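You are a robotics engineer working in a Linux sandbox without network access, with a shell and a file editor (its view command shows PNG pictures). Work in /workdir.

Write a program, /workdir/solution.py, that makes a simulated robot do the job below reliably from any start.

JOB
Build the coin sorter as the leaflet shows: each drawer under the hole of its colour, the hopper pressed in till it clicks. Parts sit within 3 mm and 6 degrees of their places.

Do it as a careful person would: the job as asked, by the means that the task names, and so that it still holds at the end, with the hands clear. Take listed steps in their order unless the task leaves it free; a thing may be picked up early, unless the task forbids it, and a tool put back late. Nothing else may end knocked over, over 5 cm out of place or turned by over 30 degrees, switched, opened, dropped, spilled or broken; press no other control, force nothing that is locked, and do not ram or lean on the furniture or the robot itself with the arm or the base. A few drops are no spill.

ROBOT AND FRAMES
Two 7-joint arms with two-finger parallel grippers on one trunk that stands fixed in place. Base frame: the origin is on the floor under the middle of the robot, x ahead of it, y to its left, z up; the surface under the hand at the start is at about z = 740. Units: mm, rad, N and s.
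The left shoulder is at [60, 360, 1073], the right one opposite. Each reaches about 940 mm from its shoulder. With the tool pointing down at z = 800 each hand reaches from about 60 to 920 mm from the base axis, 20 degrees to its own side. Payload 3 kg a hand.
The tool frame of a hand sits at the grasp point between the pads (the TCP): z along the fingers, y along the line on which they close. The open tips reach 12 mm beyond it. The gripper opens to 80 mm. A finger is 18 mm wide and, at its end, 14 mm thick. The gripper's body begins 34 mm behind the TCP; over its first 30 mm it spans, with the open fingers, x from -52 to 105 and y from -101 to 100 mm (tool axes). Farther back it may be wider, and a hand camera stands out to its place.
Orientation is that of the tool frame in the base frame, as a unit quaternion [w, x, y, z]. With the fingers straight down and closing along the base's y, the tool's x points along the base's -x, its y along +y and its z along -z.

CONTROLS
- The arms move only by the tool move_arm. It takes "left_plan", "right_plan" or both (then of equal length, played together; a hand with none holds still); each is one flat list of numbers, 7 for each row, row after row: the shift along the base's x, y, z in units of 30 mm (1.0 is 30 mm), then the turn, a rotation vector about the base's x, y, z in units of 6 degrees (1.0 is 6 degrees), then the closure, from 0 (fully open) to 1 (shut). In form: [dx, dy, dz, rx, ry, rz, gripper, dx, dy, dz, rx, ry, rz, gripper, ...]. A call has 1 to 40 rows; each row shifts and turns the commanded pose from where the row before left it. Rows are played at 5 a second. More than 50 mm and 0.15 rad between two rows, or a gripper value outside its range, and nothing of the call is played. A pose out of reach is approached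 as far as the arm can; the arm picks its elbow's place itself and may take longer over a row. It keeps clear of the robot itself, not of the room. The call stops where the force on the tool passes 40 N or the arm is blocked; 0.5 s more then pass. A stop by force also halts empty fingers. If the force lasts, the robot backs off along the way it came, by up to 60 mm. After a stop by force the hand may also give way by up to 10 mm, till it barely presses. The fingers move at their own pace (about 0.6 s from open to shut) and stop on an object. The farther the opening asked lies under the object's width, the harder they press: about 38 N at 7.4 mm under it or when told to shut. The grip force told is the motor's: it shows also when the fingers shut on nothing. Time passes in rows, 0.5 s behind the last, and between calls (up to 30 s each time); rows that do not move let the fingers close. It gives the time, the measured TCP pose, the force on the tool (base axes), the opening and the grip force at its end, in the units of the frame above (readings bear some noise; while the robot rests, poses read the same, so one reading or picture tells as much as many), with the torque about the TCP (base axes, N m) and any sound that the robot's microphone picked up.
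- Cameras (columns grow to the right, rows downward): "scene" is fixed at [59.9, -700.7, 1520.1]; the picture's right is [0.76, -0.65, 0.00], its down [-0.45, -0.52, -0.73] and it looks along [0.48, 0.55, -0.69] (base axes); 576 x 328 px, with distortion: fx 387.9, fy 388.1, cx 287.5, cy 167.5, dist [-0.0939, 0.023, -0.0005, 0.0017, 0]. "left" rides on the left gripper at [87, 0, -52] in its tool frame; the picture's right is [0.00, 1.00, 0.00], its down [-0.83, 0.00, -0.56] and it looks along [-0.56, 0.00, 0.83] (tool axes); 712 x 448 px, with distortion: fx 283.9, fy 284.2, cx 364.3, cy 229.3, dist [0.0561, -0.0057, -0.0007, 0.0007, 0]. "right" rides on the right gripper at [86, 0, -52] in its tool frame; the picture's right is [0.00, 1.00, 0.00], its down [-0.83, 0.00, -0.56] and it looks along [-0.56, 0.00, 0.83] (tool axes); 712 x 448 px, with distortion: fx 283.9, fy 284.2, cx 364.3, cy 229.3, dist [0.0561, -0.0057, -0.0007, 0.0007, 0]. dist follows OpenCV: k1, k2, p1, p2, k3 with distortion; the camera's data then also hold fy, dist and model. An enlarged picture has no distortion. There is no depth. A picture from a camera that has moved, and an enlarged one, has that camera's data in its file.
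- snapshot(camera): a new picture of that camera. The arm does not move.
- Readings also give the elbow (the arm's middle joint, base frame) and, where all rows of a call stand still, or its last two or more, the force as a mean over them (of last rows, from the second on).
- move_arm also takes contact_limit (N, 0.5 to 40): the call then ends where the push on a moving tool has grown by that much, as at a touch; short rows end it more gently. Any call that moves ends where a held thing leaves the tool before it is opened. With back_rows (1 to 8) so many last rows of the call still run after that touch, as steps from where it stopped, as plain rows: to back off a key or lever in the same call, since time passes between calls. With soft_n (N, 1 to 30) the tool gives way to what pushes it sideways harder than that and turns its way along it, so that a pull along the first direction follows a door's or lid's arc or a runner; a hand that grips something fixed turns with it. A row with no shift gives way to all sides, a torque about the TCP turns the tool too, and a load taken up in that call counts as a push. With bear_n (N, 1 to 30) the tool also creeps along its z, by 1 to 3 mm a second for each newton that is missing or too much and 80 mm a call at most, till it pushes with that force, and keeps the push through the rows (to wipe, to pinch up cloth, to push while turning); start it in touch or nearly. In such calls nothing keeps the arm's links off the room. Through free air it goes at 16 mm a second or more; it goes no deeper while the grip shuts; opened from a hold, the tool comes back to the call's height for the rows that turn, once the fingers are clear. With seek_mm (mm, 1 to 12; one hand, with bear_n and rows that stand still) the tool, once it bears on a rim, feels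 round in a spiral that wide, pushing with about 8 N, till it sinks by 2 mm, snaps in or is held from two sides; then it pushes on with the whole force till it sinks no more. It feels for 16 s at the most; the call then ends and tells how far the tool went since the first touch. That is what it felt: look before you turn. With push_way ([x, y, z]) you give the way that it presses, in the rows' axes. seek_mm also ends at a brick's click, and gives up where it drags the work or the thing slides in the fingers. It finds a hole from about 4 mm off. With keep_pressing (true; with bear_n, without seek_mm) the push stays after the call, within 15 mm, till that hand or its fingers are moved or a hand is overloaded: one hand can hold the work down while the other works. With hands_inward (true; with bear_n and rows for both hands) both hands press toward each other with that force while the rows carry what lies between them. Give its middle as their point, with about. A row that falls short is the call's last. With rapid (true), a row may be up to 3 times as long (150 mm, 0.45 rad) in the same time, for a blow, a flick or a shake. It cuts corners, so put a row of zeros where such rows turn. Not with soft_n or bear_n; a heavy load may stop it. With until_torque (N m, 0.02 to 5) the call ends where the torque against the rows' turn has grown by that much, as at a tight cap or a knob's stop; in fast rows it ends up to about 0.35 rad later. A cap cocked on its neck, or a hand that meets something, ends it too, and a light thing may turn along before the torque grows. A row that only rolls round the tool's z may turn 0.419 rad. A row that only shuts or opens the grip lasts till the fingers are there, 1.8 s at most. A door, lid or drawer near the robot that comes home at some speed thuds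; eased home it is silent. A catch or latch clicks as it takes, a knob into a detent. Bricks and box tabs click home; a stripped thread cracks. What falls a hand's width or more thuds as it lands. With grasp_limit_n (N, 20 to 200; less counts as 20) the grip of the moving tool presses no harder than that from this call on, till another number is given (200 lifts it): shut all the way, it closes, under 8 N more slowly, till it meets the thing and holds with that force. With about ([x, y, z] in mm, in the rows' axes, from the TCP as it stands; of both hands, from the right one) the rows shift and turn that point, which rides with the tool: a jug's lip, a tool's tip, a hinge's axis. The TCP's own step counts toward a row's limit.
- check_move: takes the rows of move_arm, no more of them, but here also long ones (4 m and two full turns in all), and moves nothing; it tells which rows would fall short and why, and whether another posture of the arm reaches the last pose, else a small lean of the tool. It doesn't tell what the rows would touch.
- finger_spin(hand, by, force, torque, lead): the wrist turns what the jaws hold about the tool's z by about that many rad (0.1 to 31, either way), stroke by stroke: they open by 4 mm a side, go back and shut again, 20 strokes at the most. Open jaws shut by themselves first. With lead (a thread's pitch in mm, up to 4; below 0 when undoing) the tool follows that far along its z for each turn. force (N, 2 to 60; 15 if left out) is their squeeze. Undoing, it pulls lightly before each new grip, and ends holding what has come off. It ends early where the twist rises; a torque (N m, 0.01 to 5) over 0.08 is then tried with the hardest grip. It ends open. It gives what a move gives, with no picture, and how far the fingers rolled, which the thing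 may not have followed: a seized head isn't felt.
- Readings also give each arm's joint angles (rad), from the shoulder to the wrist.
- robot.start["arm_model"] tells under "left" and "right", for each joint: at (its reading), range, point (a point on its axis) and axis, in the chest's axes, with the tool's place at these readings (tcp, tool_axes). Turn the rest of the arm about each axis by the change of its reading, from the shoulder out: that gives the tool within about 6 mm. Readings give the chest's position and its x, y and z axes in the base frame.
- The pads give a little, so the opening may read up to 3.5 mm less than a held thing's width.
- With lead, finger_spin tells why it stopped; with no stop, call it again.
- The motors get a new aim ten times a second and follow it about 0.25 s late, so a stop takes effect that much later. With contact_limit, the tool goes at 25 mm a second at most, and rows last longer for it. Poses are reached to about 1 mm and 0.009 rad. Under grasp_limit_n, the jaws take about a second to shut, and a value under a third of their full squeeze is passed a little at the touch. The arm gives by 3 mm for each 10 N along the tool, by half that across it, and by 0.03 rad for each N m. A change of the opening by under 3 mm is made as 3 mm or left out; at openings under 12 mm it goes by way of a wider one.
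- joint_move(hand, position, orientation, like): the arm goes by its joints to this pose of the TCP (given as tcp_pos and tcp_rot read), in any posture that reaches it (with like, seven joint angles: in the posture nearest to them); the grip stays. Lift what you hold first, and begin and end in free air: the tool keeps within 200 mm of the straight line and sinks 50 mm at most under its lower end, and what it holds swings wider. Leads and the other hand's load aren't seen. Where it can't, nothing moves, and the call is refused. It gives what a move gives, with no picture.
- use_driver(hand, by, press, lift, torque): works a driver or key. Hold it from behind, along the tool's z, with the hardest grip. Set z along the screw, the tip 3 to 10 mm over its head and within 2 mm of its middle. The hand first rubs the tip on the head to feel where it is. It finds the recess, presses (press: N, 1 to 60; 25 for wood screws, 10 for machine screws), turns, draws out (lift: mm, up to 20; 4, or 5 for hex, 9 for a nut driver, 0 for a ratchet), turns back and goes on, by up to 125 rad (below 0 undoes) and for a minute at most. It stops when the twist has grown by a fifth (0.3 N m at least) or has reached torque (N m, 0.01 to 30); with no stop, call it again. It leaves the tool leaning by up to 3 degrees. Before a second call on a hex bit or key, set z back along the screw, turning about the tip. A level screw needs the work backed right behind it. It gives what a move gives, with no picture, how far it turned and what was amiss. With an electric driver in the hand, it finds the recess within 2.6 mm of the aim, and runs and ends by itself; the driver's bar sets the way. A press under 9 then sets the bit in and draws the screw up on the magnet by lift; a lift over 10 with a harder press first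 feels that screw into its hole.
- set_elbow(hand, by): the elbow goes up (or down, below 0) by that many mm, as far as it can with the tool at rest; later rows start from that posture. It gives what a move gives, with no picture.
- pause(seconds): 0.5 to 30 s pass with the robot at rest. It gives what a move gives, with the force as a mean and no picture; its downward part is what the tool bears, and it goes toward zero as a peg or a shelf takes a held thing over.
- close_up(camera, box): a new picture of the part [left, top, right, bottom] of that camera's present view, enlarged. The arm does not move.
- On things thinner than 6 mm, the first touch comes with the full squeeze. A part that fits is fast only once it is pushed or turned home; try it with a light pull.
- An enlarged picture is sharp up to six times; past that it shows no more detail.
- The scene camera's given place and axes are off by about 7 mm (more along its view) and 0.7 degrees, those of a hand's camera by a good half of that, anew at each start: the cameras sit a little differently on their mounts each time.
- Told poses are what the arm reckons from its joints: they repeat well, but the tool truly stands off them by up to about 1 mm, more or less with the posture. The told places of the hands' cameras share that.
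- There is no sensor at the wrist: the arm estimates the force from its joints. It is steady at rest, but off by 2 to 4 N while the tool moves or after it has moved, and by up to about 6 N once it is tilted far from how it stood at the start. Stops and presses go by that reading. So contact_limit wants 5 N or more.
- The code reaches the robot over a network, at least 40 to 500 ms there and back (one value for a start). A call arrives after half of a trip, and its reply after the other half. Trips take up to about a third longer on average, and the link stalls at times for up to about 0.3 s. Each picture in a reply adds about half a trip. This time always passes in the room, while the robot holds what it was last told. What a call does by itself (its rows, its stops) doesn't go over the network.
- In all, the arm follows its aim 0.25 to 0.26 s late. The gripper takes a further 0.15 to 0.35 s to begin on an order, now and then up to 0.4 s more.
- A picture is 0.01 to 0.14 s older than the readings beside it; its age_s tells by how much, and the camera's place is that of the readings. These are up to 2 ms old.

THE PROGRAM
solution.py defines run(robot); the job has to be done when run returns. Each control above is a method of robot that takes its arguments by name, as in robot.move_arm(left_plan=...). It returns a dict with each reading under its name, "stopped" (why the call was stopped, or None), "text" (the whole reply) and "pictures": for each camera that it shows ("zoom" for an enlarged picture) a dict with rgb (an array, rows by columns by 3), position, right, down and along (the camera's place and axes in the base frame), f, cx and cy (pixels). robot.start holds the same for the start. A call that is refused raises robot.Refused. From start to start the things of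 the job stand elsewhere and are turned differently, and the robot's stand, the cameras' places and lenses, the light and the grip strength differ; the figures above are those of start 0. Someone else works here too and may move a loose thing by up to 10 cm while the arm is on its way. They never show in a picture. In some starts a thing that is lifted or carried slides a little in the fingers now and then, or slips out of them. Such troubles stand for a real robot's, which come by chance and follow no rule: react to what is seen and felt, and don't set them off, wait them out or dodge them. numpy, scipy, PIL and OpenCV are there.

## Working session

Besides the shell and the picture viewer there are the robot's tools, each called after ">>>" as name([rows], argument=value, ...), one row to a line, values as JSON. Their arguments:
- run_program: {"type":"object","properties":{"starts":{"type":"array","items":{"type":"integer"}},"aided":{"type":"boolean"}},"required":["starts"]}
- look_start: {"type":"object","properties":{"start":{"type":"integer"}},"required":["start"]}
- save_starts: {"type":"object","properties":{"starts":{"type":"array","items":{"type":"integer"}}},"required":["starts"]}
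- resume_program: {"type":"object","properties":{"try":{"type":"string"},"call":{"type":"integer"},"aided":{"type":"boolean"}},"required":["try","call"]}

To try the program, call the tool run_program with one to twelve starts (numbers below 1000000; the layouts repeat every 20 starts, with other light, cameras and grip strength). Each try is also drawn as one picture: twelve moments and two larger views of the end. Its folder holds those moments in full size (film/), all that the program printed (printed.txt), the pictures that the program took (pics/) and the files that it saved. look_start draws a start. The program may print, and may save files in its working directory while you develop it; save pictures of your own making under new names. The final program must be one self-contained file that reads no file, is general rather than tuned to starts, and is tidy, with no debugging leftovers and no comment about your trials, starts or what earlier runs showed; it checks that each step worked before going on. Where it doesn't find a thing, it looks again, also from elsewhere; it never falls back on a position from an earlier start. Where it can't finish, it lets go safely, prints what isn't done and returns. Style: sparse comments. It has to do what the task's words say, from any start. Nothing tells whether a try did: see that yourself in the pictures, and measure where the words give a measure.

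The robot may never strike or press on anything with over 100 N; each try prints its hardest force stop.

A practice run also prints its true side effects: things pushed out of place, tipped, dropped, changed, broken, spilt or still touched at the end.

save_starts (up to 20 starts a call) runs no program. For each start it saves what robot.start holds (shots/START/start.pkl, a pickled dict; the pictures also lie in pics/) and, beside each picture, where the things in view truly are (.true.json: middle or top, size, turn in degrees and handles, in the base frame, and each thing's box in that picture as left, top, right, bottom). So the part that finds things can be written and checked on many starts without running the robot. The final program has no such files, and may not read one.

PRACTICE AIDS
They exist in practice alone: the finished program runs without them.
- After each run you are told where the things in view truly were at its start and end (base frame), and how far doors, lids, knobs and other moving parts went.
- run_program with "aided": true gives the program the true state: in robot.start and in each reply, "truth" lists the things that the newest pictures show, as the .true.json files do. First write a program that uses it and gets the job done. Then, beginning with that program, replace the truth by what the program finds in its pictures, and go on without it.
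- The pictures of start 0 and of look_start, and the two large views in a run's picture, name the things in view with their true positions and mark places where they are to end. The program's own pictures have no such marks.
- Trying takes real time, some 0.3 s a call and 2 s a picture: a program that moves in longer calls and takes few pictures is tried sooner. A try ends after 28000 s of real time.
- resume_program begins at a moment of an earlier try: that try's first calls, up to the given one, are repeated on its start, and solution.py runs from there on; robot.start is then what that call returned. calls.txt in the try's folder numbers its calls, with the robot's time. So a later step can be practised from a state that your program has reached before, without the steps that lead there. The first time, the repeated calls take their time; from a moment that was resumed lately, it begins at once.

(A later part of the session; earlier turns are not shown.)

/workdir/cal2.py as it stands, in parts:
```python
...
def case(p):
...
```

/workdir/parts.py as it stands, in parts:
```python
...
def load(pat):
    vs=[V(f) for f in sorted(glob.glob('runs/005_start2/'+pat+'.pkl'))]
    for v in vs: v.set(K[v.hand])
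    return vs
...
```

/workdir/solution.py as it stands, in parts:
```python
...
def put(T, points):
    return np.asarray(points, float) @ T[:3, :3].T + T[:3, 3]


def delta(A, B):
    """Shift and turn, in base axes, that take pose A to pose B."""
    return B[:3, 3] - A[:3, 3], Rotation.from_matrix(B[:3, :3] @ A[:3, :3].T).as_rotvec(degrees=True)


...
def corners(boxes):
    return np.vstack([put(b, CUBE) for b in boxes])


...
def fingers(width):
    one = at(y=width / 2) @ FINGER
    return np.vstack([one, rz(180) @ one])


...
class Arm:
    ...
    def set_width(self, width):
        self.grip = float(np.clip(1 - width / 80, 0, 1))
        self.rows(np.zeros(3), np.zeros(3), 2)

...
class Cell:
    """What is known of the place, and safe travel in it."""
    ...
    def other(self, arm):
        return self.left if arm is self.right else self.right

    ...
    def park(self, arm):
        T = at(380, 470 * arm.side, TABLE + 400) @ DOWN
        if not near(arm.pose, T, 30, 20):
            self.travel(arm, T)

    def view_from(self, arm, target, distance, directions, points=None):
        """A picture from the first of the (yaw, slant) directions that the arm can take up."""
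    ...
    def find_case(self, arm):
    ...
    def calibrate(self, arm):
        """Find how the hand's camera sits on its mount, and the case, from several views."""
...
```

View /workdir/runs/008_start2/film.png

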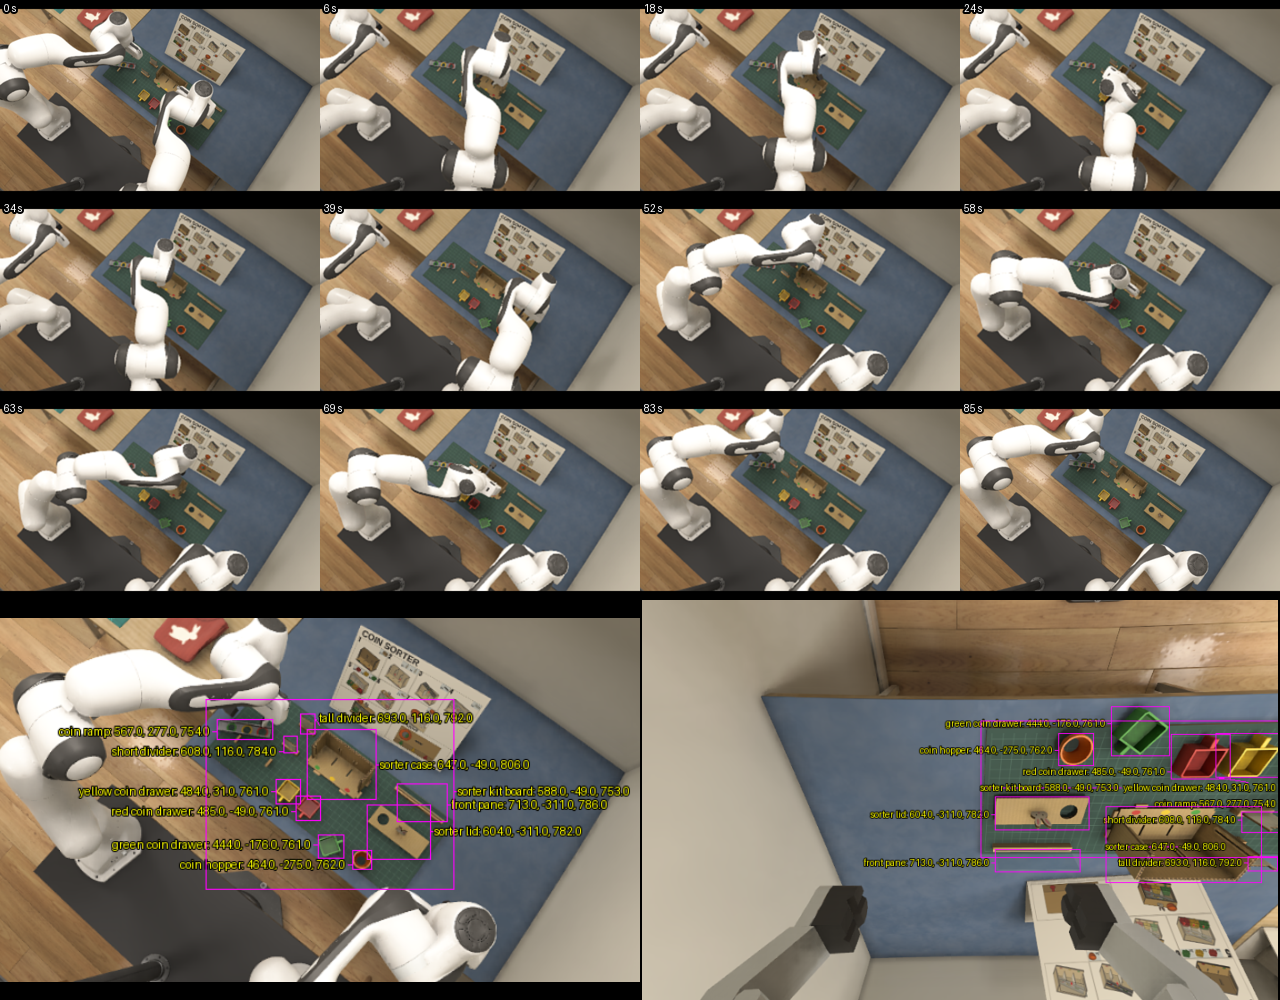

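```bash
cd /workdir && cat runs/008_start2/calls.txt | cut -c1-200; ls runs/008_start2 runs/008_start2/pics; cat dev/off.py | head -120; cat mont.py; python3 -c "
import pickle
K=pickle.load(open('K4.pkl','rb'));print(K)"
```

```text
1 2.2 s joint_move
2 4.4 s joint_move
3 5.8 s pause
4 6.1 s close_up
5 8.0 s joint_move
6 9.3 s pause
7 9.7 s close_up
8 12.6 s joint_move
9 14.0 s pause
10 14.3 s close_up
11 17.7 s joint_move
12 19.1 s pause
13 19.5 s close_up
14 22.6 s joint_move
15 24.0 s pause
16 24.4 s close_up
17 27.0 s joint_move
18 28.3 s pause
19 28.7 s close_up
20 33.8 s joint_move
21 35.2 s pause
22 35.6 s close_up
23 39.0 s joint_move
24 40.3 s pause
25 40.7 s close_up
26 43.2 s joint_move
27 44.5 s pause
28 44.9 s close_up
29 48.6 s joint_move
30 51.9 s joint_move
31 53.3 s pause
32 53.6 s close_up
33 56.5 s joint_move
34 57.9 s pause
35 58.2 s close_up
36 61.9 s joint_move
37 63.2 s pause
38 63.6 s close_up
39 66.8 s joint_move
40 68.2 s pause
41 68.6 s close_up
42 71.2 s joint_move
43 72.6 s pause
44 72.9 s close_up
45 78.2 s joint_move
46 79.5 s pause
47 79.9 s close_up
48 83.2 s joint_move
49 84.6 s pause
50 84.9 s close_up
runs/008_start2:
calls.txt
film
film.png
pics
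printed.txt
shots.pkl
solution.py

runs/008_start2/pics:
000_left.json
000_left.png
000_right.json
000_right.png
000_scene.json
000_scene.png
005_zoom.json
005_zoom.png
008_zoom.json
008_zoom.png
012_zoom.json
012_zoom.png
016_zoom.json
016_zoom.png
020_zoom.json
020_zoom.png
023_zoom.json
023_zoom.png
027_zoom.json
027_zoom.png
031_zoom.json
031_zoom.png
035_zoom.json
035_zoom.png
040_zoom.json
040_zoom.png
044_zoom.json
044_zoom.png
048_zoom.json
048_zoom.png
051_zoom.json
051_zoom.png
055_zoom.json
055_zoom.png
059_zoom.json
059_zoom.png
063_zoom.json
063_zoom.png
import numpy as np, cv2, pickle, glob
from scipy.spatial.transform import Rotation as Rot
from scipy.optimize import least_squares
NK=10
def rv(v): return Rot.from_rotvec(v).as_matrix()
class V:
        p=pickle.load(open(path,'rb')); s.p=p; s.name=path.split('/')[-1][:-4]
        s.rgb=p['rgb']; s.img=cv2.GaussianBlur(p['rgb'].astype(np.float32),(0,0),0.8)
        A=np.array([p['right'],p['down'],p['along']]).T; u,_,vt=np.linalg.svd(A); s.A0=u@vt
        s.c0=np.array(p['position'],float); s.f0=p['f']; s.cc0=np.array([p['cx'],p['cy']]); s.hand=p.get('hand'); s.set(np.zeros(NK))
    def set(s,k,j=None):
        s.c=s.c0+s.A0@k[:3]; s.A=s.A0@rv(k[3:6]/300); s.f=s.f0*(1+np.array([k[6],k[6]+k[7]])/300); s.cc=s.cc0+k[8:10]*s.f0/300
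        if j is not None: s.c=s.c+j[:3]; s.A=rv(j[3:]/300)@s.A
    def proj(s,P):
        q=(np.asarray(P)-s.c)@s.A; return s.cc+s.f*q[...,:2]/q[...,2:]
    def ray(s,uv):
        d=np.append((np.asarray(uv)-s.cc)/s.f,1)@s.A.T; return d/np.linalg.norm(d)
    def plane(s,uv,ax,val):
        d=s.ray(uv); return s.c+d*(val-s.c[ax])/d[ax]
    def flip(s,uv): return np.array([s.rgb.shape[1]-1-uv[0],s.rgb.shape[0]-1-uv[1]])
class M:
    def __init__(s): s.sol=[]; s.P=[]; s.T=[]; s.tag=[]
    def line(s,a,b,n=8,tag=''):
        a,b=np.array(a,float),np.array(b,float); t=((np.arange(n)+1)/(n+1))[:,None]
        s.P+=list(a+(b-a)*t); s.T+=[(b-a)/np.linalg.norm(b-a)]*n; s.tag+=[tag]*n
    def ring(s,c,rx,ry,n=20,tag=''):
        for a in np.arange(n)*2*np.pi/n:
            s.P.append(np.array(c)+[rx*np.cos(a),ry*np.sin(a),0]); t=np.array([-rx*np.sin(a),ry*np.cos(a),0]); s.T.append(t/np.linalg.norm(t)); s.tag.append(tag)
    def loop(s,pts,n=8,tag=''):
        for a,b in zip(pts,list(pts[1:])+[pts[0]]): s.line(a,b,n,tag)
    def prism(s,poly,ax,lo,hi,n=0,tag=''):
        poly=np.array(poly,float); ins=lambda p,v:np.insert(p,ax,v,axis=-1)
        e=np.roll(poly,-1,0)-poly; N=np.c_[e[:,1],-e[:,0]]; N/=np.linalg.norm(N,axis=1)[:,None]
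        N*=np.sign(((poly-poly.mean(0))*N).sum(1))[:,None]
        I=np.eye(3)[ax]; s.sol.append((np.vstack([ins(N,0),I,-I]),np.r_[(N*poly).sum(1),hi,-lo]))
        if n:
            s.loop(ins(poly,lo),n,tag); s.loop(ins(poly,hi),n,tag)
            for p in poly: s.line(ins(p,lo),ins(p,hi),n,tag)
    def box(s,x,y,z,n=0,tag=''):
        s.prism([(x[0],y[0]),(x[1],y[0]),(x[1],y[1]),(x[0],y[1])],2,min(z),max(z),n,tag)
    def done(s): s.P=np.array(s.P); s.T=np.array(s.T); s.tag=np.array(s.tag); return s
    def vis(s,eye):
        D=eye-s.P; ok=np.ones(len(D),bool)
        for N,o in s.sol:
            a=(o-0.12)-s.P@N.T; b=D@N.T
            with np.errstate(all='ignore'): t=a/b
            t0=np.where(b<0,t,0).max(1).clip(0); t1=np.where(b>0,t,1).min(1).clip(None,1)
            ok&=~(t0<t1)
        return ok
def measure(v,P,T,rng,thr=3.0):
    u=v.proj(P); t=v.proj(P+T*0.5)-u; L=np.linalg.norm(t,axis=1); t/=L[:,None]+1e-9; n=np.c_[-t[:,1],t[:,0]]
    H,W=v.img.shape[:2]; s=np.arange(-2*rng-2,2*rng+3)*0.5
    prof=0
    for k in (-2,-1,0,1,2):
        g=(u+t*k)[:,None]+s[None,:,None]*n[:,None]
        prof=prof+cv2.remap(v.img,g[...,0].astype(np.float32),g[...,1].astype(np.float32),cv2.INTER_CUBIC)/5
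    G=np.linalg.norm(prof[:,2:]-prof[:,:-2],axis=2); s=s[1:-1]
    pk=(G[:,1:-1]>=G[:,:-2])&(G[:,1:-1]>G[:,2:])
    sc=np.where(pk,np.sqrt(G[:,1:-1])*np.exp(-0.5*(s[1:-1]/(0.6*rng))**2),0); i=sc.argmax(1)+1; r=np.arange(len(u))
    a,b,c=G[r,i-1],G[r,i],G[r,i+1]; d=s[i]+0.25*(a-c)/np.minimum(a-2*b+c,-1e-6)
    ok=(sc.max(1)>0)&(b>thr)&(u[:,0]>rng+4)&(u[:,0]<W-rng-4)&(u[:,1]>rng+4)&(u[:,1]<H-rng-4)&(L>0.12*v.f0/np.linalg.norm(P-v.c,axis=1))
    return ok,u+n*d[:,None],n,np.minimum(b/12,1)
def draw(v,P,col=(255,0,255),im=None,s=2):
    if im is None: im=cv2.resize(v.rgb[...,::-1],None,fx=s,fy=s,interpolation=cv2.INTER_CUBIC)
    for u in v.proj(P): cv2.circle(im,(int(round(((u[0]+.5)*s-.5)*4)),int(round(((u[1]+.5)*s-.5)*4))),5,col,-1,cv2.LINE_AA,2)
    return im
def pose(x): return rv(np.array(x[3:6])/100),np.array(x[:3])
def fit(build,par,free,x,views,K,rngs,cal=False,jit=0.3,J=None,xfree=range(6)):
    par=dict(par); x=np.array(x,float); hands=sorted(K) if cal else []; xfree=list(xfree)
    J=J if J is not None else {}
    for v in views: J.setdefault(v.name,np.zeros(6))
    def unpack(z):
        p=dict(par); p.update(zip(free,z)); i=len(free); xx=x.copy(); xx[xfree]=z[i:i+len(xfree)]; i+=len(xfree)
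        k=dict(K)
        for h in hands: k[h]=z[i:i+NK]; i+=NK
        return p,xx,k,{v.name:np.r_[z[i+3*j:i+3*j+3],0,0,0] for j,v in enumerate(views)}
    z=np.r_[[par[f] for f in free],x[xfree],*[K[h] for h in hands],*[J[v.name][:3] for v in views]]; z0=z.copy()
    cache={}
    def mk(p):
        key=tuple(p.values())
        if key not in cache: cache[key]=build(p)
        return cache[key]
    for rng in rngs:
        p,xx,k,j=unpack(z); m=mk(p); R,t=pose(xx); obs=[]
        for v in views:
            v.set(k[v.hand],j[v.name]); idx=np.where(m.vis((v.c-t)@R))[0]
            ok,q,n,w=measure(v,m.P[idx]@R.T+t,m.T[idx]@R.T,rng); obs.append((idx[ok],q[ok],n[ok],w[ok]))
        def res(z):
            p,xx,k,j=unpack(z); R,t=pose(xx); P=mk(p).P@R.T+t; out=[]
            for v,(i,q,n,w) in zip(views,obs):
                v.set(k[v.hand],j[v.name]); out.append(((v.proj(P[i])-q)*n).sum(1))
            return np.concatenate(out)
        r=res(z); Jm=np.array([(res(z+1e-3*e)-r)/1e-3 for e in np.eye(len(z))]).T
        W=np.concatenate([o[3] for o in obs]); pr=np.r_[[0.05]*(len(z)-3*len(views)),[2.0/jit**2]*(3*len(views))]; zt=z0.copy(); zt[len(z)-3*len(views):]=0
        d=np.zeros(len(z))
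        for it in range(8):
            e=r+Jm@d; w=W/(1+(e/max(0.5,rng/5))**2)
            Hs=Jm.T@(Jm*w[:,None])+np.diag(pr); d=-np.linalg.solve(Hs,Jm.T@(w*r)+pr*(z-zt))
        z=z+d; e=res(z)
    print('n',len(e),'med',np.median(abs(e)).round(3),'inl',(abs(e)<1).mean().round(2))
    p,xx,k,j=unpack(z); J.update(j); sd=np.sqrt(np.diag(np.linalg.inv(Hs)))
    print({f:(round(float(p[f]),2),round(float(s),2)) for f,s in zip(free,sd)}); print('pose',xx.round(2))
    return p,xx,k,J
def show(build,p,x,views,out='m.png',cols=2,s=1.5):
    m=build(p); R,t=pose(x); ims=[draw(v,(m.P@R.T+t)[m.vis((v.c-t)@R)],s=s)[::-1,::-1] for v in views]
    h=min(i.shape[0] for i in ims); w=min(i.shape[1] for i in ims); ims=[i[:h,:w] for i in ims]
    while len(ims)%cols: ims.append(ims[0]*0)
    cv2.imwrite(out,np.vstack([np.hstack(ims[i:i+cols]) for i in range(0,len(ims),cols)]))
import sys
from PIL import Image, ImageDraw
out=sys.argv[1]; cols=int(sys.argv[2]); fs=sys.argv[3:]
ims=[Image.open(f).convert('RGB') for f in fs]
w=max(i.width for i in ims); h=max(i.height for i in ims)
W=Image.new('RGB',(w*cols,h*((len(ims)+cols-1)//cols)))
for k,(i,f) in enumerate(zip(ims,fs)):
    ImageDraw.Draw(i).text((4,4),f[-40:],fill=(255,255,0))
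    W.paste(i,((k%cols)*w,(k//cols)*h))
W.save(out)
({'hw': np.float64(92.67784328961642), 'xf': -45, 'xb': np.float64(44.77388756276423), 'xs': np.float64(-21.991123943507887), 'xi': np.float64(38.76130345262743), 'yi': np.float64(86.75162620464388), 'zf': np.float64(758.2186906567672), 'top': np.float64(865.8479339156603), 'dx': np.float64(-35.94970683140342), 'dy': np.float64(59.31002318588493), 'da': np.float64(5.892826000602242), 'db': np.float64(8.811113409607527), 's0': np.float64(-2.2816407243349657), 's1': np.float64(27.943300523943016), 'sy': np.float64(29.627307963581128), 'sw': np.float64(2.131494678815973)}, array([ 6.47090724e+02, -4.84171920e+01,  0.00000000e+00,  0.00000000e+00,
        0.00000000e+00, -1.50033459e-02]), {'left': array([ 0.52772799, -4.36961942,  4.73076496, -1.69681651,  0.24256103,
       -1.37105363, -0.01113302, -0.14384094, -0.04373556, -0.13364476]), 'right': array([-0.27351025, -0.26704008, -1.32790071,  0.15479368,  3.72462669,
        1.64837918,  0.36253159,  0.03031375, -0.09526412, -0.24275452])})
```

```bash
cd /workdir && cat > dev/collect.py <<'EOF'
import pickle
np.set_printoptions(suppress=True, linewidth=170, precision=2)
def run(robot):
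    c = Cell(robot)
    shots = []
    orig = Arm.look
    tag = ['']
    def look(self, points=None):
        v = orig(self, points); shots.append((self.name, tag[0], self.pose, self.width, v)); return v
    Arm.look = look
    for arm in (c.right, c.left):
        c.park(c.other(arm))
        if c.case is None:
            tag[0] = 'find'
            c.find_case(arm); print('found', c.case[:3, 3])
        tag[0] = 'cal'
        c.calibrate(arm)
        print(arm.name, np.r_[delta(np.eye(4), arm.mount)], np.r_[delta(np.eye(4), c.case)], arm.reply['time'])
        tag[0] = 'survey'
        for y in ((-230, 0) if arm is c.right else (250,)):
            c.view_from(arm, put(c.case, (-110, y, 0)), 300, [(0, 6), (0, 20)])
            for dx, dy in ((-50, -70), (-50, 70), (70, 0)) if y == -230 else ((-40, -90), (-40, 90)) if y == 0 else ((0, 0),):
                arm.look(put(c.case, np.array([(-110 + dx + a, y + dy + b, 0) for a in (-85, 85) for b in (-100, 100)])))
        tag[0] = 'finger'
        arm.set_width(24)
        arm.look(corners(arm.pose @ fingers(24)[[0, 1, 3, 4]]))
        arm.set_width(80)
    pickle.dump(dict(case=c.case, mount={a.name: a.mount for a in (c.left, c.right)}, truth=robot.start.get('truth'),
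        shots=[dict(arm=n, tag=t, tool=P, width=w, hands=v.hands, pic=dict(rgb=v.rgb.astype(np.uint8), f=v.f, cx=v.centre[0], cy=v.centre[1], position=v.told[:3, 3], right=v.told[:3, 0], down=v.told[:3, 1], along=v.told[:3, 2])) for n, t, P, w, v in shots]), open('shots.pkl', 'wb'))
EOF
cat src/*.py dev/collect.py > solution.py
```

```text
(no output)
```

>>> run_program(starts=[0,1,2,3], aided=true)

```text
start 0: the program ran to its end; ended at 112 s after 70 calls; force stops 0; side effects: none; picture: runs/009_start0/film.png
truly, at the start (base frame, mm): tall divider middle [643.0, 16.0, 792.0], turned -90.0 degrees; short divider middle [558.0, 16.0, 784.0], turned -90.0 degrees; coin ramp middle [459.0, 195.0, 760.0], turned 169.0 degrees; front pane middle [663.0, -411.0, 786.0], turned -90.0 degrees; yellow coin drawer middle [489.0, -46.0, 761.0], turned 65.0 degrees; red coin drawer middle [462.0, -151.0, 761.0], turned -105.0 degrees; green coin drawer middle [383.0, -268.0, 761.0], turned -45.0 degrees; sorter lid middle [554.0, -411.0, 782.0], turned -90.0 degrees; coin hopper middle [405.0, -400.0, 762.0], turned 157.0 degrees; sorter case middle [597.0, -149.0, 806.0], turned -90.0 degrees; sorter kit board middle [538.0, -149.0, 753.0], turned -90.0 degrees; sorter leaflet middle [834.0, -233.0, 873.0], turned -90.0 degrees
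truly, at the end (base frame, mm): tall divider middle [643.0, 16.0, 792.0], turned -90.0 degrees; short divider middle [558.0, 16.0, 784.0], turned -90.0 degrees; coin ramp middle [459.0, 195.0, 760.0], turned 169.0 degrees; front pane middle [663.0, -411.0, 786.0], turned -90.0 degrees; yellow coin drawer middle [489.0, -46.0, 761.0], turned 65.0 degrees; red coin drawer middle [462.0, -151.0, 761.0], turned -105.0 degrees; green coin drawer middle [383.0, -268.0, 761.0], turned -45.0 degrees; sorter lid middle [554.0, -411.0, 782.0], turned -90.0 degrees; coin hopper middle [405.0, -400.0, 762.0], turned 157.0 degrees; sorter case middle [597.0, -149.0, 806.0], turned -90.0 degrees; sorter kit board middle [538.0, -149.0, 753.0], turned -90.0 degrees
found [ 599.5  -155.23  759.2 ]
right [ 2.21 -3.04 -0.15 -0.27  0.31  0.27] [ 598.76 -150.18  758.53    0.      0.     -0.21] 37.5
left [ 1.81  5.76  6.65 -0.3  -0.01  0.44] [ 596.2  -149.67  758.16    0.      0.     -0.31] 97.4

start 1: the program ran to its end; ended at 107 s after 67 calls; force stops 0; side effects: none; picture: runs/009_start1/film.png
truly, at the start (base frame, mm): tall divider middle [793.0, 116.0, 792.0], turned -90.0 degrees; short divider middle [708.0, 116.0, 784.0], turned -90.0 degrees; coin ramp middle [594.0, 147.0, 762.0], turned -16.0 degrees; front pane middle [813.0, -311.0, 786.0], turned -90.0 degrees; yellow coin drawer middle [604.0, 39.0, 761.0], turned -16.0 degrees; red coin drawer middle [585.0, -49.0, 761.0], turned -90.0 degrees; green coin drawer middle [585.0, -129.0, 761.0], turned -90.0 degrees; sorter lid middle [704.0, -311.0, 782.0], turned -90.0 degrees; coin hopper middle [560.0, -204.0, 762.0], turned -180.0 degrees; sorter case middle [747.0, -49.0, 806.0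], turned -90.0 degrees; sorter kit board middle [688.0, -49.0, 753.0], turned -90.0 degrees
truly, at the end (base frame, mm): tall divider middle [793.0, 116.0, 792.0], turned -90.0 degrees; short divider middle [708.0, 116.0, 784.0], turned -90.0 degrees; coin ramp middle [594.0, 147.0, 762.0], turned -16.0 degrees; front pane middle [813.0, -311.0, 786.0], turned -90.0 degrees; yellow coin drawer middle [604.0, 39.0, 761.0], turned -16.0 degrees; red coin drawer middle [585.0, -49.0, 761.0], turned -90.0 degrees; green coin drawer middle [585.0, -129.0, 761.0], turned -90.0 degrees; sorter lid middle [704.0, -311.0, 782.0], turned -90.0 degrees; coin hopper middle [560.0, -204.0, 762.0], turned -180.0 degrees; sorter case middle [747.0, -49.0, 806.0], turned -90.0 degrees; sorter kit board middle [688.0, -49.0, 753.0], turned -90.0 degrees; sorter leaflet middle [1019.0, -34.0, 873.0], turned -75.0 degrees
found [746.81 -44.65 754.57]
right [-2.62 -0.4  -1.97 -0.05 -0.05 -0.03] [746.75 -47.44 757.35   0.     0.     0.12] 42.8
left [-2.07  3.72  4.2  -0.08  0.09  0.07] [747.31 -49.91 758.84   0.     0.     0.01] 94.0

start 2: the program ran to its end; ended at 108 s after 70 calls; force stops 0; side effects: none; picture: runs/009_start2/film.png
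truly, at the start (base frame, mm): tall divider middle [693.0, 116.0, 792.0], turned -90.0 degrees; short divider middle [608.0, 116.0, 784.0], turned -90.0 degrees; coin ramp middle [567.0, 277.0, 754.0], turned -61.0 degrees; front pane middle [713.0, -311.0, 786.0], turned -90.0 degrees; yellow coin drawer middle [484.0, 31.0, 761.0], turned -90.0 degrees; red coin drawer middle [485.0, -49.0, 761.0], turned -90.0 degrees; green coin drawer middle [444.0, -176.0, 761.0], turned 58.0 degrees; sorter lid middle [604.0, -311.0, 782.0], turned -90.0 degrees; coin hopper middle [464.0, -275.0, 762.0], turned -5.0 degrees; sorter case middle [647.0, -49.0, 806.0], turned -90.0 degrees; sorter kit board middle [588.0, -49.0, 753.0], turned -90.0 degrees
truly, at the end (base frame, mm): tall divider middle [693.0, 116.0, 792.0], turned -90.0 degrees; short divider middle [608.0, 116.0, 784.0], turned -90.0 degrees; coin ramp middle [567.0, 277.0, 754.0], turned -61.0 degrees; front pane middle [713.0, -311.0, 786.0], turned -90.0 degrees; yellow coin drawer middle [484.0, 31.0, 761.0], turned -90.0 degrees; red coin drawer middle [485.0, -49.0, 761.0], turned -90.0 degrees; green coin drawer middle [444.0, -176.0, 761.0], turned 58.0 degrees; sorter lid middle [604.0, -311.0, 782.0], turned -90.0 degrees; coin hopper middle [464.0, -275.0, 762.0], turned -5.0 degrees; sorter case middle [647.0, -49.0, 806.0], turned -90.0 degrees; sorter kit board middle [588.0, -49.0, 753.0], turned -90.0 degrees
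found [647.31 -53.69 755.77]
right [-0.14 -0.48 -0.88 -0.03  0.77  0.16] [646.85 -48.05 758.06   0.     0.     0.16] 35.1
left [ 0.26 -3.57  3.5  -0.32  0.09 -0.29] [647.41 -49.11 759.09   0.     0.     0.01] 94.5

start 3: the program ran to its end; ended at 86 s after 70 calls; force stops 0; side effects: none; picture: runs/009_start3/film.png
truly, at the start (base frame, mm): tall divider middle [743.0, 116.0, 792.0], turned -90.0 degrees; short divider middle [658.0, 116.0, 784.0], turned -90.0 degrees; coin ramp middle [622.0, 212.0, 754.0], turned -26.0 degrees; front pane middle [763.0, -311.0, 786.0], turned -90.0 degrees; yellow coin drawer middle [532.0, 81.0, 761.0], turned -176.0 degrees; red coin drawer middle [597.0, -49.0, 761.0], turned 94.0 degrees; green coin drawer middle [471.0, -18.0, 759.0], turned -161.0 degrees; sorter lid middle [668.0, -294.0, 782.0], turned -99.0 degrees; coin hopper middle [524.0, -301.0, 762.0], turned -82.0 degrees; sorter case middle [697.0, -49.0, 806.0], turned -90.0 degrees; sorter kit board middle [638.0, -49.0, 753.0], turned -90.0 degrees
truly, at the end (base frame, mm): tall divider middle [743.0, 116.0, 792.0], turned -90.0 degrees; short divider middle [658.0, 116.0, 784.0], turned -90.0 degrees; coin ramp middle [622.0, 212.0, 754.0], turned -26.0 degrees; front pane middle [763.0, -311.0, 786.0], turned -90.0 degrees; yellow coin drawer middle [532.0, 81.0, 761.0], turned -176.0 degrees; red coin drawer middle [597.0, -49.0, 761.0], turned 94.0 degrees; green coin drawer middle [471.0, -18.0, 759.0], turned -161.0 degrees; sorter lid middle [668.0, -294.0, 782.0], turned -99.0 degrees; coin hopper middle [524.0, -301.0, 762.0], turned -82.0 degrees; sorter case middle [697.0, -49.0, 806.0], turned -90.0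 degrees; sorter kit board middle [638.0, -49.0, 753.0], turned -90.0 degrees
found [701.42 -52.7  753.06]
right [ 3.44 -1.69 -5.27  0.14  0.08 -0.13] [697.61 -48.63 757.77   0.     0.     0.14] 28.2
left [  1.36  -2.07 -12.69   0.39   0.17  -0.27] [697.01 -48.47 757.74   0.     0.    -0.06] 76.2
```

```bash
cd /workdir; ls runs; ls runs/009*/pics/*.png | tail -30
```

```text
002_start0
003_start0
004_start2
005_start2
006_start2
007_start2
008_start2
009_start0
009_start1
009_start2
009_start3
runs/009_start2/pics/079_zoom.png
runs/009_start2/pics/081_zoom.png
runs/009_start2/pics/085_zoom.png
runs/009_start3/pics/000_left.png
runs/009_start3/pics/000_right.png
runs/009_start3/pics/000_scene.png
runs/009_start3/pics/004_zoom.png
runs/009_start3/pics/008_zoom.png
runs/009_start3/pics/011_zoom.png
runs/009_start3/pics/015_zoom.png
runs/009_start3/pics/018_zoom.png
runs/009_start3/pics/022_zoom.png
runs/009_start3/pics/026_zoom.png
runs/009_start3/pics/030_zoom.png
runs/009_start3/pics/032_zoom.png
runs/009_start3/pics/034_zoom.png
runs/009_start3/pics/036_zoom.png
runs/009_start3/pics/040_zoom.png
runs/009_start3/pics/042_zoom.png
runs/009_start3/pics/044_zoom.png
runs/009_start3/pics/048_zoom.png
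runs/009_start3/pics/055_zoom.png
runs/009_start3/pics/058_zoom.png
runs/009_start3/pics/062_zoom.png
runs/009_start3/pics/066_zoom.png
runs/009_start3/pics/069_zoom.png
runs/009_start3/pics/073_zoom.png
runs/009_start3/pics/077_zoom.png
runs/009_start3/pics/079_zoom.png
runs/009_start3/pics/082_zoom.png
```

>>> run_program(starts=[4,5,6,7,8,9,10,11], aided=true)

```text
start 4: the program ran to its end; ended at 108 s after 70 calls; force stops 0; side effects: none; picture: runs/010_start4/film.png
truly, at the start (base frame, mm): tall divider middle [693.0, 66.0, 792.0], turned -90.0 degrees; short divider middle [608.0, 66.0, 784.0], turned -90.0 degrees; coin ramp middle [635.0, 215.0, 754.0], turned 110.0 degrees; front pane middle [713.0, -361.0, 786.0], turned -90.0 degrees; yellow coin drawer middle [513.0, 16.0, 761.0], turned 81.0 degrees; red coin drawer middle [485.0, -99.0, 761.0], turned -90.0 degrees; green coin drawer middle [518.0, -192.0, 761.0], turned 7.0 degrees; sorter lid middle [628.0, -354.0, 782.0], turned -102.0 degrees; coin hopper middle [498.0, -342.0, 762.0], turned -41.0 degrees; sorter case middle [647.0, -99.0, 806.0], turned -90.0 degrees; sorter kit board middle [588.0, -99.0, 753.0], turned -90.0 degrees
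truly, at the end (base frame, mm): tall divider middle [693.0, 66.0, 792.0], turned -90.0 degrees; short divider middle [608.0, 66.0, 784.0], turned -90.0 degrees; coin ramp middle [635.0, 215.0, 754.0], turned 110.0 degrees; front pane middle [713.0, -361.0, 786.0], turned -90.0 degrees; yellow coin drawer middle [513.0, 16.0, 761.0], turned 81.0 degrees; red coin drawer middle [485.0, -99.0, 761.0], turned -90.0 degrees; green coin drawer middle [518.0, -192.0, 761.0], turned 7.0 degrees; sorter lid middle [628.0, -354.0, 782.0], turned -102.0 degrees; coin hopper middle [498.0, -342.0, 762.0], turned -41.0 degrees; sorter case middle [647.0, -99.0, 806.0], turned -90.0 degrees; sorter kit board middle [588.0, -99.0, 753.0], turned -90.0 degrees
found [645.57 -98.97 750.22]
right [ 0.89  1.43 -3.05 -0.18 -0.09 -0.08] [647.04 -98.22 757.51   0.     0.    -0.04] 35.2
left [-0.86 -0.96 -2.76 -0.02  0.12 -0.14] [647.01 -99.76 758.2    0.     0.    -0.07] 94.9

start 5: the program ran to its end; ended at 86 s after 70 calls; force stops 0; side effects: none; picture: runs/010_start5/film.png
truly, at the start (base frame, mm): tall divider middle [593.0, 66.0, 792.0], turned -90.0 degrees; short divider middle [508.0, 66.0, 784.0], turned -90.0 degrees; coin ramp middle [342.0, 157.0, 754.0], turned 80.0 degrees; front pane middle [613.0, -361.0, 786.0], turned -90.0 degrees; yellow coin drawer middle [440.0, -9.0, 761.0], turned 111.0 degrees; red coin drawer middle [384.0, -99.0, 761.0], turned -90.0 degrees; green coin drawer middle [369.0, -182.0, 761.0], turned -174.0 degrees; sorter lid middle [503.0, -361.0, 782.0], turned -90.0 degrees; coin hopper middle [358.0, -275.0, 762.0], turned 78.0 degrees; sorter leaflet middle [778.0, -33.0, 873.0], turned -87.0 degrees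; sorter case middle [547.0, -99.0, 806.0], turned -90.0 degrees; sorter kit board middle [488.0, -99.0, 753.0], turned -90.0 degrees
truly, at the end (base frame, mm): tall divider middle [593.0, 66.0, 792.0], turned -90.0 degrees; short divider middle [508.0, 66.0, 784.0], turned -90.0 degrees; coin ramp middle [342.0, 157.0, 754.0], turned 80.0 degrees; front pane middle [613.0, -361.0, 786.0], turned -90.0 degrees; yellow coin drawer middle [440.0, -9.0, 761.0], turned 111.0 degrees; red coin drawer middle [384.0, -99.0, 761.0], turned -90.0 degrees; green coin drawer middle [369.0, -182.0, 761.0], turned -174.0 degrees; sorter lid middle [503.0, -361.0, 782.0], turned -90.0 degrees; coin hopper middle [358.0, -275.0, 762.0], turned 78.0 degrees; sorter case middle [547.0, -99.0, 806.0], turned -90.0 degrees; sorter kit board middle [488.0, -99.0, 753.0], turned -90.0 degrees; sorter leaflet middle [778.0, -33.0, 873.0], turned -87.0 degrees
found [546.71 -96.23 756.35]
right [-1.66 -1.41 -2.93 -0.15 -0.1  -0.29] [546.21 -98.85 758.15   0.     0.     0.  ] 29.8
left [ 3.85 -1.11 -5.54  0.25 -0.53  0.02] [547.76 -98.46 757.91   0.     0.     0.05] 75.3

start 6: the program crashed; ended at 75 s after 55 calls; force stops 0; side effects: none; picture: runs/010_start6/film.png
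truly, at the start (base frame, mm): tall divider middle [793.0, 66.0, 792.0], turned -90.0 degrees; short divider middle [708.0, 66.0, 784.0], turned -90.0 degrees; coin ramp middle [665.0, 150.0, 760.0], turned 93.0 degrees; front pane middle [813.0, -361.0, 786.0], turned -90.0 degrees; yellow coin drawer middle [584.0, -19.0, 761.0], turned -90.0 degrees; red coin drawer middle [584.0, -99.0, 761.0], turned -90.0 degrees; green coin drawer middle [584.0, -179.0, 761.0], turned -90.0 degrees; sorter lid middle [751.0, -382.0, 780.0], turned 80.0 degrees; coin hopper middle [542.0, -307.0, 762.0], turned 48.0 degrees; sorter case middle [747.0, -99.0, 806.0], turned -90.0 degrees; sorter kit board middle [688.0, -99.0, 753.0], turned -90.0 degrees
truly, at the end (base frame, mm): tall divider middle [793.0, 66.0, 792.0], turned -90.0 degrees; short divider middle [708.0, 66.0, 784.0], turned -90.0 degrees; coin ramp middle [665.0, 150.0, 760.0], turned 93.0 degrees; front pane middle [813.0, -361.0, 786.0], turned -90.0 degrees; yellow coin drawer middle [584.0, -19.0, 761.0], turned -90.0 degrees; red coin drawer middle [584.0, -99.0, 761.0], turned -90.0 degrees; green coin drawer middle [584.0, -179.0, 761.0], turned -90.0 degrees; sorter lid middle [751.0, -382.0, 780.0], turned 80.0 degrees; coin hopper middle [542.0, -307.0, 762.0], turned 48.0 degrees; sorter case middle [747.0, -99.0, 806.0], turned -90.0 degrees; sorter kit board middle [688.0, -99.0, 753.0], turned -90.0 degrees; sorter leaflet middle [971.0, -60.0, 873.0], turned -93.0 degrees
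found [ 744.35 -104.05  760.9 ]
right [2.85 2.72 7.15 0.28 0.24 0.43] [746.85 -98.98 757.82   0.     0.    -0.08] 40.4
Traceback (most recent call last):
  File "solution.py", line 643, in run
    c.calibrate(arm)
    ~~~~~~~~~~~^^^^^
  File "solution.py", line 607, in calibrate
    raise Trouble(f"the {arm.name} camera could not be calibrated")
<run_path>.Trouble: the left camera could not be calibrated

start 7: the program crashed; ended at 71 s after 49 calls; force stops 0; side effects: none; picture: runs/010_start7/film.png
truly, at the start (base frame, mm): tall divider middle [793.0, 16.0, 792.0], turned -90.0 degrees; short divider middle [708.0, 16.0, 784.0], turned -90.0 degrees; coin ramp middle [585.0, 95.0, 760.0], turned -34.0 degrees; front pane middle [813.0, -411.0, 786.0], turned -90.0 degrees; yellow coin drawer middle [640.0, -64.0, 761.0], turned 24.0 degrees; red coin drawer middle [585.0, -149.0, 761.0], turned -90.0 degrees; green coin drawer middle [562.0, -233.0, 761.0], turned -55.0 degrees; sorter lid middle [585.0, -444.0, 776.0], turned 9.0 degrees; coin hopper middle [553.0, -347.0, 762.0], turned 8.0 degrees; sorter case middle [747.0, -149.0, 806.0], turned -90.0 degrees; sorter kit board middle [688.0, -149.0, 753.0], turned -90.0 degrees
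truly, at the end (base frame, mm): tall divider middle [793.0, 16.0, 792.0], turned -90.0 degrees; short divider middle [708.0, 16.0, 784.0], turned -90.0 degrees; coin ramp middle [585.0, 95.0, 760.0], turned -34.0 degrees; front pane middle [813.0, -411.0, 786.0], turned -90.0 degrees; yellow coin drawer middle [640.0, -64.0, 761.0], turned 24.0 degrees; red coin drawer middle [585.0, -149.0, 761.0], turned -90.0 degrees; green coin drawer middle [562.0, -233.0, 761.0], turned -55.0 degrees; sorter lid middle [585.0, -444.0, 776.0], turned 9.0 degrees; coin hopper middle [553.0, -347.0, 762.0], turned 8.0 degrees; sorter case middle [747.0, -149.0, 806.0], turned -90.0 degrees; sorter kit board middle [688.0, -149.0, 753.0], turned -90.0 degrees; sorter leaflet middle [967.0, -245.0, 873.0], turned -88.0 degrees
found [ 746.75 -149.96  761.44]
right [ 2.06  2.13  3.47  0.32 -0.2   0.08] [ 747.65 -150.3   757.83    0.      0.      0.09] 34.4
Traceback (most recent call last):
  File "solution.py", line 643, in run
    c.calibrate(arm)
    ~~~~~~~~~~~^^^^^
  File "solution.py", line 607, in calibrate
    raise Trouble(f"the {arm.name} camera could not be calibrated")
<run_path>.Trouble: the left camera could not be calibrated

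start 8: the program ran to its end; ended at 91 s after 70 calls; force stops 0; side effects: none; picture: runs/010_start8/film.png
truly, at the start (base frame, mm): tall divider middle [693.0, 166.0, 792.0], turned -90.0 degrees; short divider middle [608.0, 166.0, 784.0], turned -90.0 degrees; coin ramp middle [652.0, 293.0, 754.0], turned -104.0 degrees; front pane middle [713.0, -261.0, 786.0], turned -90.0 degrees; yellow coin drawer middle [548.0, 115.0, 761.0], turned 17.0 degrees; red coin drawer middle [484.0, 1.0, 761.0], turned -90.0 degrees; green coin drawer middle [500.0, -89.0, 761.0], turned -54.0 degrees; sorter lid middle [604.0, -261.0, 782.0], turned -90.0 degrees; coin hopper middle [462.0, -269.0, 762.0], turned -96.0 degrees; sorter case middle [647.0, 1.0, 806.0], turned -90.0 degrees; sorter kit board middle [588.0, 1.0, 753.0], turned -90.0 degrees; sorter leaflet middle [907.0, 78.0, 873.0], turned -92.0 degrees
truly, at the end (base frame, mm): tall divider middle [693.0, 166.0, 792.0], turned -90.0 degrees; short divider middle [608.0, 166.0, 784.0], turned -90.0 degrees; coin ramp middle [652.0, 293.0, 754.0], turned -104.0 degrees; front pane middle [713.0, -261.0, 786.0], turned -90.0 degrees; yellow coin drawer middle [548.0, 115.0, 761.0], turned 17.0 degrees; red coin drawer middle [484.0, 1.0, 761.0], turned -90.0 degrees; green coin drawer middle [500.0, -89.0, 761.0], turned -54.0 degrees; sorter lid middle [604.0, -261.0, 782.0], turned -90.0 degrees; coin hopper middle [462.0, -269.0, 762.0], turned -96.0 degrees; sorter case middle [647.0, 1.0, 806.0], turned -90.0 degrees; sorter kit board middle [588.0, 1.0, 753.0], turned -90.0 degrees; sorter leaflet middle [907.0, 78.0, 873.0], turned -92.0 degrees
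found [650.19   5.17 756.31]
right [-1.35 -2.1   0.24 -0.07 -0.28 -0.42] [647.57   1.23 758.42   0.     0.     0.03] 30.6
left [-0.58  1.63 -4.61 -0.49 -0.    0.16] [647.16   0.99 758.68   0.     0.    -0.04] 80.4

start 9: the program ran to its end; ended at 109 s after 70 calls; force stops 0; side effects: none; picture: runs/010_start9/film.png
truly, at the start (base frame, mm): tall divider middle [593.0, 116.0, 792.0], turned -90.0 degrees; short divider middle [508.0, 116.0, 784.0], turned -90.0 degrees; coin ramp middle [448.0, 248.0, 759.0], turned 5.0 degrees; front pane middle [613.0, -311.0, 786.0], turned -90.0 degrees; yellow coin drawer middle [413.0, 76.0, 761.0], turned -74.0 degrees; red coin drawer middle [417.0, -26.0, 761.0], turned 176.0 degrees; green coin drawer middle [371.0, -141.0, 761.0], turned 75.0 degrees; sorter lid middle [520.0, -289.0, 782.0], turned 89.0 degrees; coin hopper middle [390.0, -246.0, 762.0], turned -119.0 degrees; sorter case middle [547.0, -49.0, 806.0], turned -90.0 degrees; sorter kit board middle [488.0, -49.0, 753.0], turned -90.0 degrees; sorter leaflet middle [827.0, -67.0, 873.0], turned -81.0 degrees
truly, at the end (base frame, mm): tall divider middle [593.0, 116.0, 792.0], turned -90.0 degrees; short divider middle [508.0, 116.0, 784.0], turned -90.0 degrees; coin ramp middle [448.0, 248.0, 759.0], turned 5.0 degrees; front pane middle [613.0, -311.0, 786.0], turned -90.0 degrees; yellow coin drawer middle [413.0, 76.0, 761.0], turned -74.0 degrees; red coin drawer middle [417.0, -26.0, 761.0], turned 176.0 degrees; green coin drawer middle [371.0, -141.0, 761.0], turned 75.0 degrees; sorter lid middle [520.0, -289.0, 782.0], turned 89.0 degrees; coin hopper middle [390.0, -246.0, 762.0], turned -119.0 degrees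; sorter case middle [547.0, -49.0, 806.0], turned -90.0 degrees; sorter kit board middle [488.0, -49.0, 753.0], turned -90.0 degrees
found [548.65 -52.53 756.15]
right [ 0.8  -0.6  -2.18 -0.    0.12  0.29] [547.69 -50.3  758.08   0.     0.    -0.11] 35.9
left [-0.25  3.12  4.69  0.29  0.16  0.34] [545.87 -49.4  758.94   0.     0.    -0.23] 95.4

start 10: the program ran to its end; ended at 91 s after 70 calls; force stops 0; side effects: none; picture: runs/010_start10/film.png
truly, at the start (base frame, mm): tall divider middle [743.0, 116.0, 792.0], turned -90.0 degrees; short divider middle [658.0, 116.0, 784.0], turned -90.0 degrees; coin ramp middle [533.0, 283.0, 754.0], turned -92.0 degrees; front pane middle [763.0, -311.0, 786.0], turned -90.0 degrees; yellow coin drawer middle [563.0, 70.0, 761.0], turned 112.0 degrees; red coin drawer middle [539.0, -81.0, 761.0], turned 88.0 degrees; green coin drawer middle [564.0, -366.0, 761.0], turned 117.0 degrees; sorter lid middle [653.0, -311.0, 782.0], turned -90.0 degrees; coin hopper middle [510.0, -219.0, 762.0], turned 2.0 degrees; sorter case middle [697.0, -49.0, 806.0], turned -90.0 degrees; sorter kit board middle [638.0, -49.0, 753.0], turned -90.0 degrees
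truly, at the end (base frame, mm): tall divider middle [743.0, 116.0, 792.0], turned -90.0 degrees; short divider middle [658.0, 116.0, 784.0], turned -90.0 degrees; coin ramp middle [533.0, 283.0, 754.0], turned -92.0 degrees; front pane middle [763.0, -311.0, 786.0], turned -90.0 degrees; yellow coin drawer middle [563.0, 70.0, 761.0], turned 112.0 degrees; red coin drawer middle [539.0, -81.0, 761.0], turned 88.0 degrees; green coin drawer middle [564.0, -366.0, 761.0], turned 117.0 degrees; sorter lid middle [653.0, -311.0, 782.0], turned -90.0 degrees; coin hopper middle [510.0, -219.0, 762.0], turned 2.0 degrees; sorter case middle [697.0, -49.0, 806.0], turned -90.0 degrees; sorter kit board middle [638.0, -49.0, 753.0], turned -90.0 degrees
found [700.67 -44.72 764.71]
right [-1.51 -5.05  8.71  0.1  -0.28  0.34] [696.86 -49.36 758.08   0.     0.     0.11] 30.6
left [ 2.93  2.15  6.88 -0.39  0.05  0.1 ] [696.43 -48.68 757.18   0.     0.    -0.03] 81.1

start 11: the program ran to its end; ended at 89 s after 70 calls; force stops 0; side effects: none; picture: runs/010_start11/film.png
truly, at the start (base frame, mm): tall divider middle [693.0, 166.0, 792.0], turned -90.0 degrees; short divider middle [608.0, 166.0, 784.0], turned -90.0 degrees; coin ramp middle [517.0, 209.0, 763.0], turned 92.0 degrees; front pane middle [713.0, -261.0, 786.0], turned -90.0 degrees; yellow coin drawer middle [484.0, 81.0, 761.0], turned -90.0 degrees; red coin drawer middle [484.0, 1.0, 761.0], turned -90.0 degrees; green coin drawer middle [531.0, -108.0, 761.0], turned -114.0 degrees; sorter lid middle [614.0, -280.0, 782.0], turned 94.0 degrees; coin hopper middle [468.0, -240.0, 762.0], turned -142.0 degrees; sorter case middle [647.0, 1.0, 806.0], turned -90.0 degrees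; sorter kit board middle [588.0, 1.0, 753.0], turned -90.0 degrees
truly, at the end (base frame, mm): tall divider middle [693.0, 166.0, 792.0], turned -90.0 degrees; short divider middle [608.0, 166.0, 784.0], turned -90.0 degrees; coin ramp middle [517.0, 209.0, 763.0], turned 92.0 degrees; front pane middle [713.0, -261.0, 786.0], turned -90.0 degrees; yellow coin drawer middle [484.0, 81.0, 761.0], turned -90.0 degrees; red coin drawer middle [484.0, 1.0, 761.0], turned -90.0 degrees; green coin drawer middle [531.0, -108.0, 761.0], turned -114.0 degrees; sorter lid middle [614.0, -280.0, 782.0], turned 94.0 degrees; coin hopper middle [468.0, -240.0, 762.0], turned -142.0 degrees; sorter case middle [647.0, 1.0, 806.0], turned -90.0 degrees; sorter kit board middle [588.0, 1.0, 753.0], turned -90.0 degrees; sorter leaflet middle [904.0, 110.0, 873.0], turned -91.0 degrees
found [650.08   3.79 756.05]
right [-3.65 -3.07 -1.15 -0.19  0.07 -0.48] [647.3    1.31 758.06   0.     0.    -0.04] 30.6
left [ 0.33 -0.4   7.69  0.16  0.11 -0.02] [646.36   0.45 758.2    0.     0.    -0.02] 78.7
```

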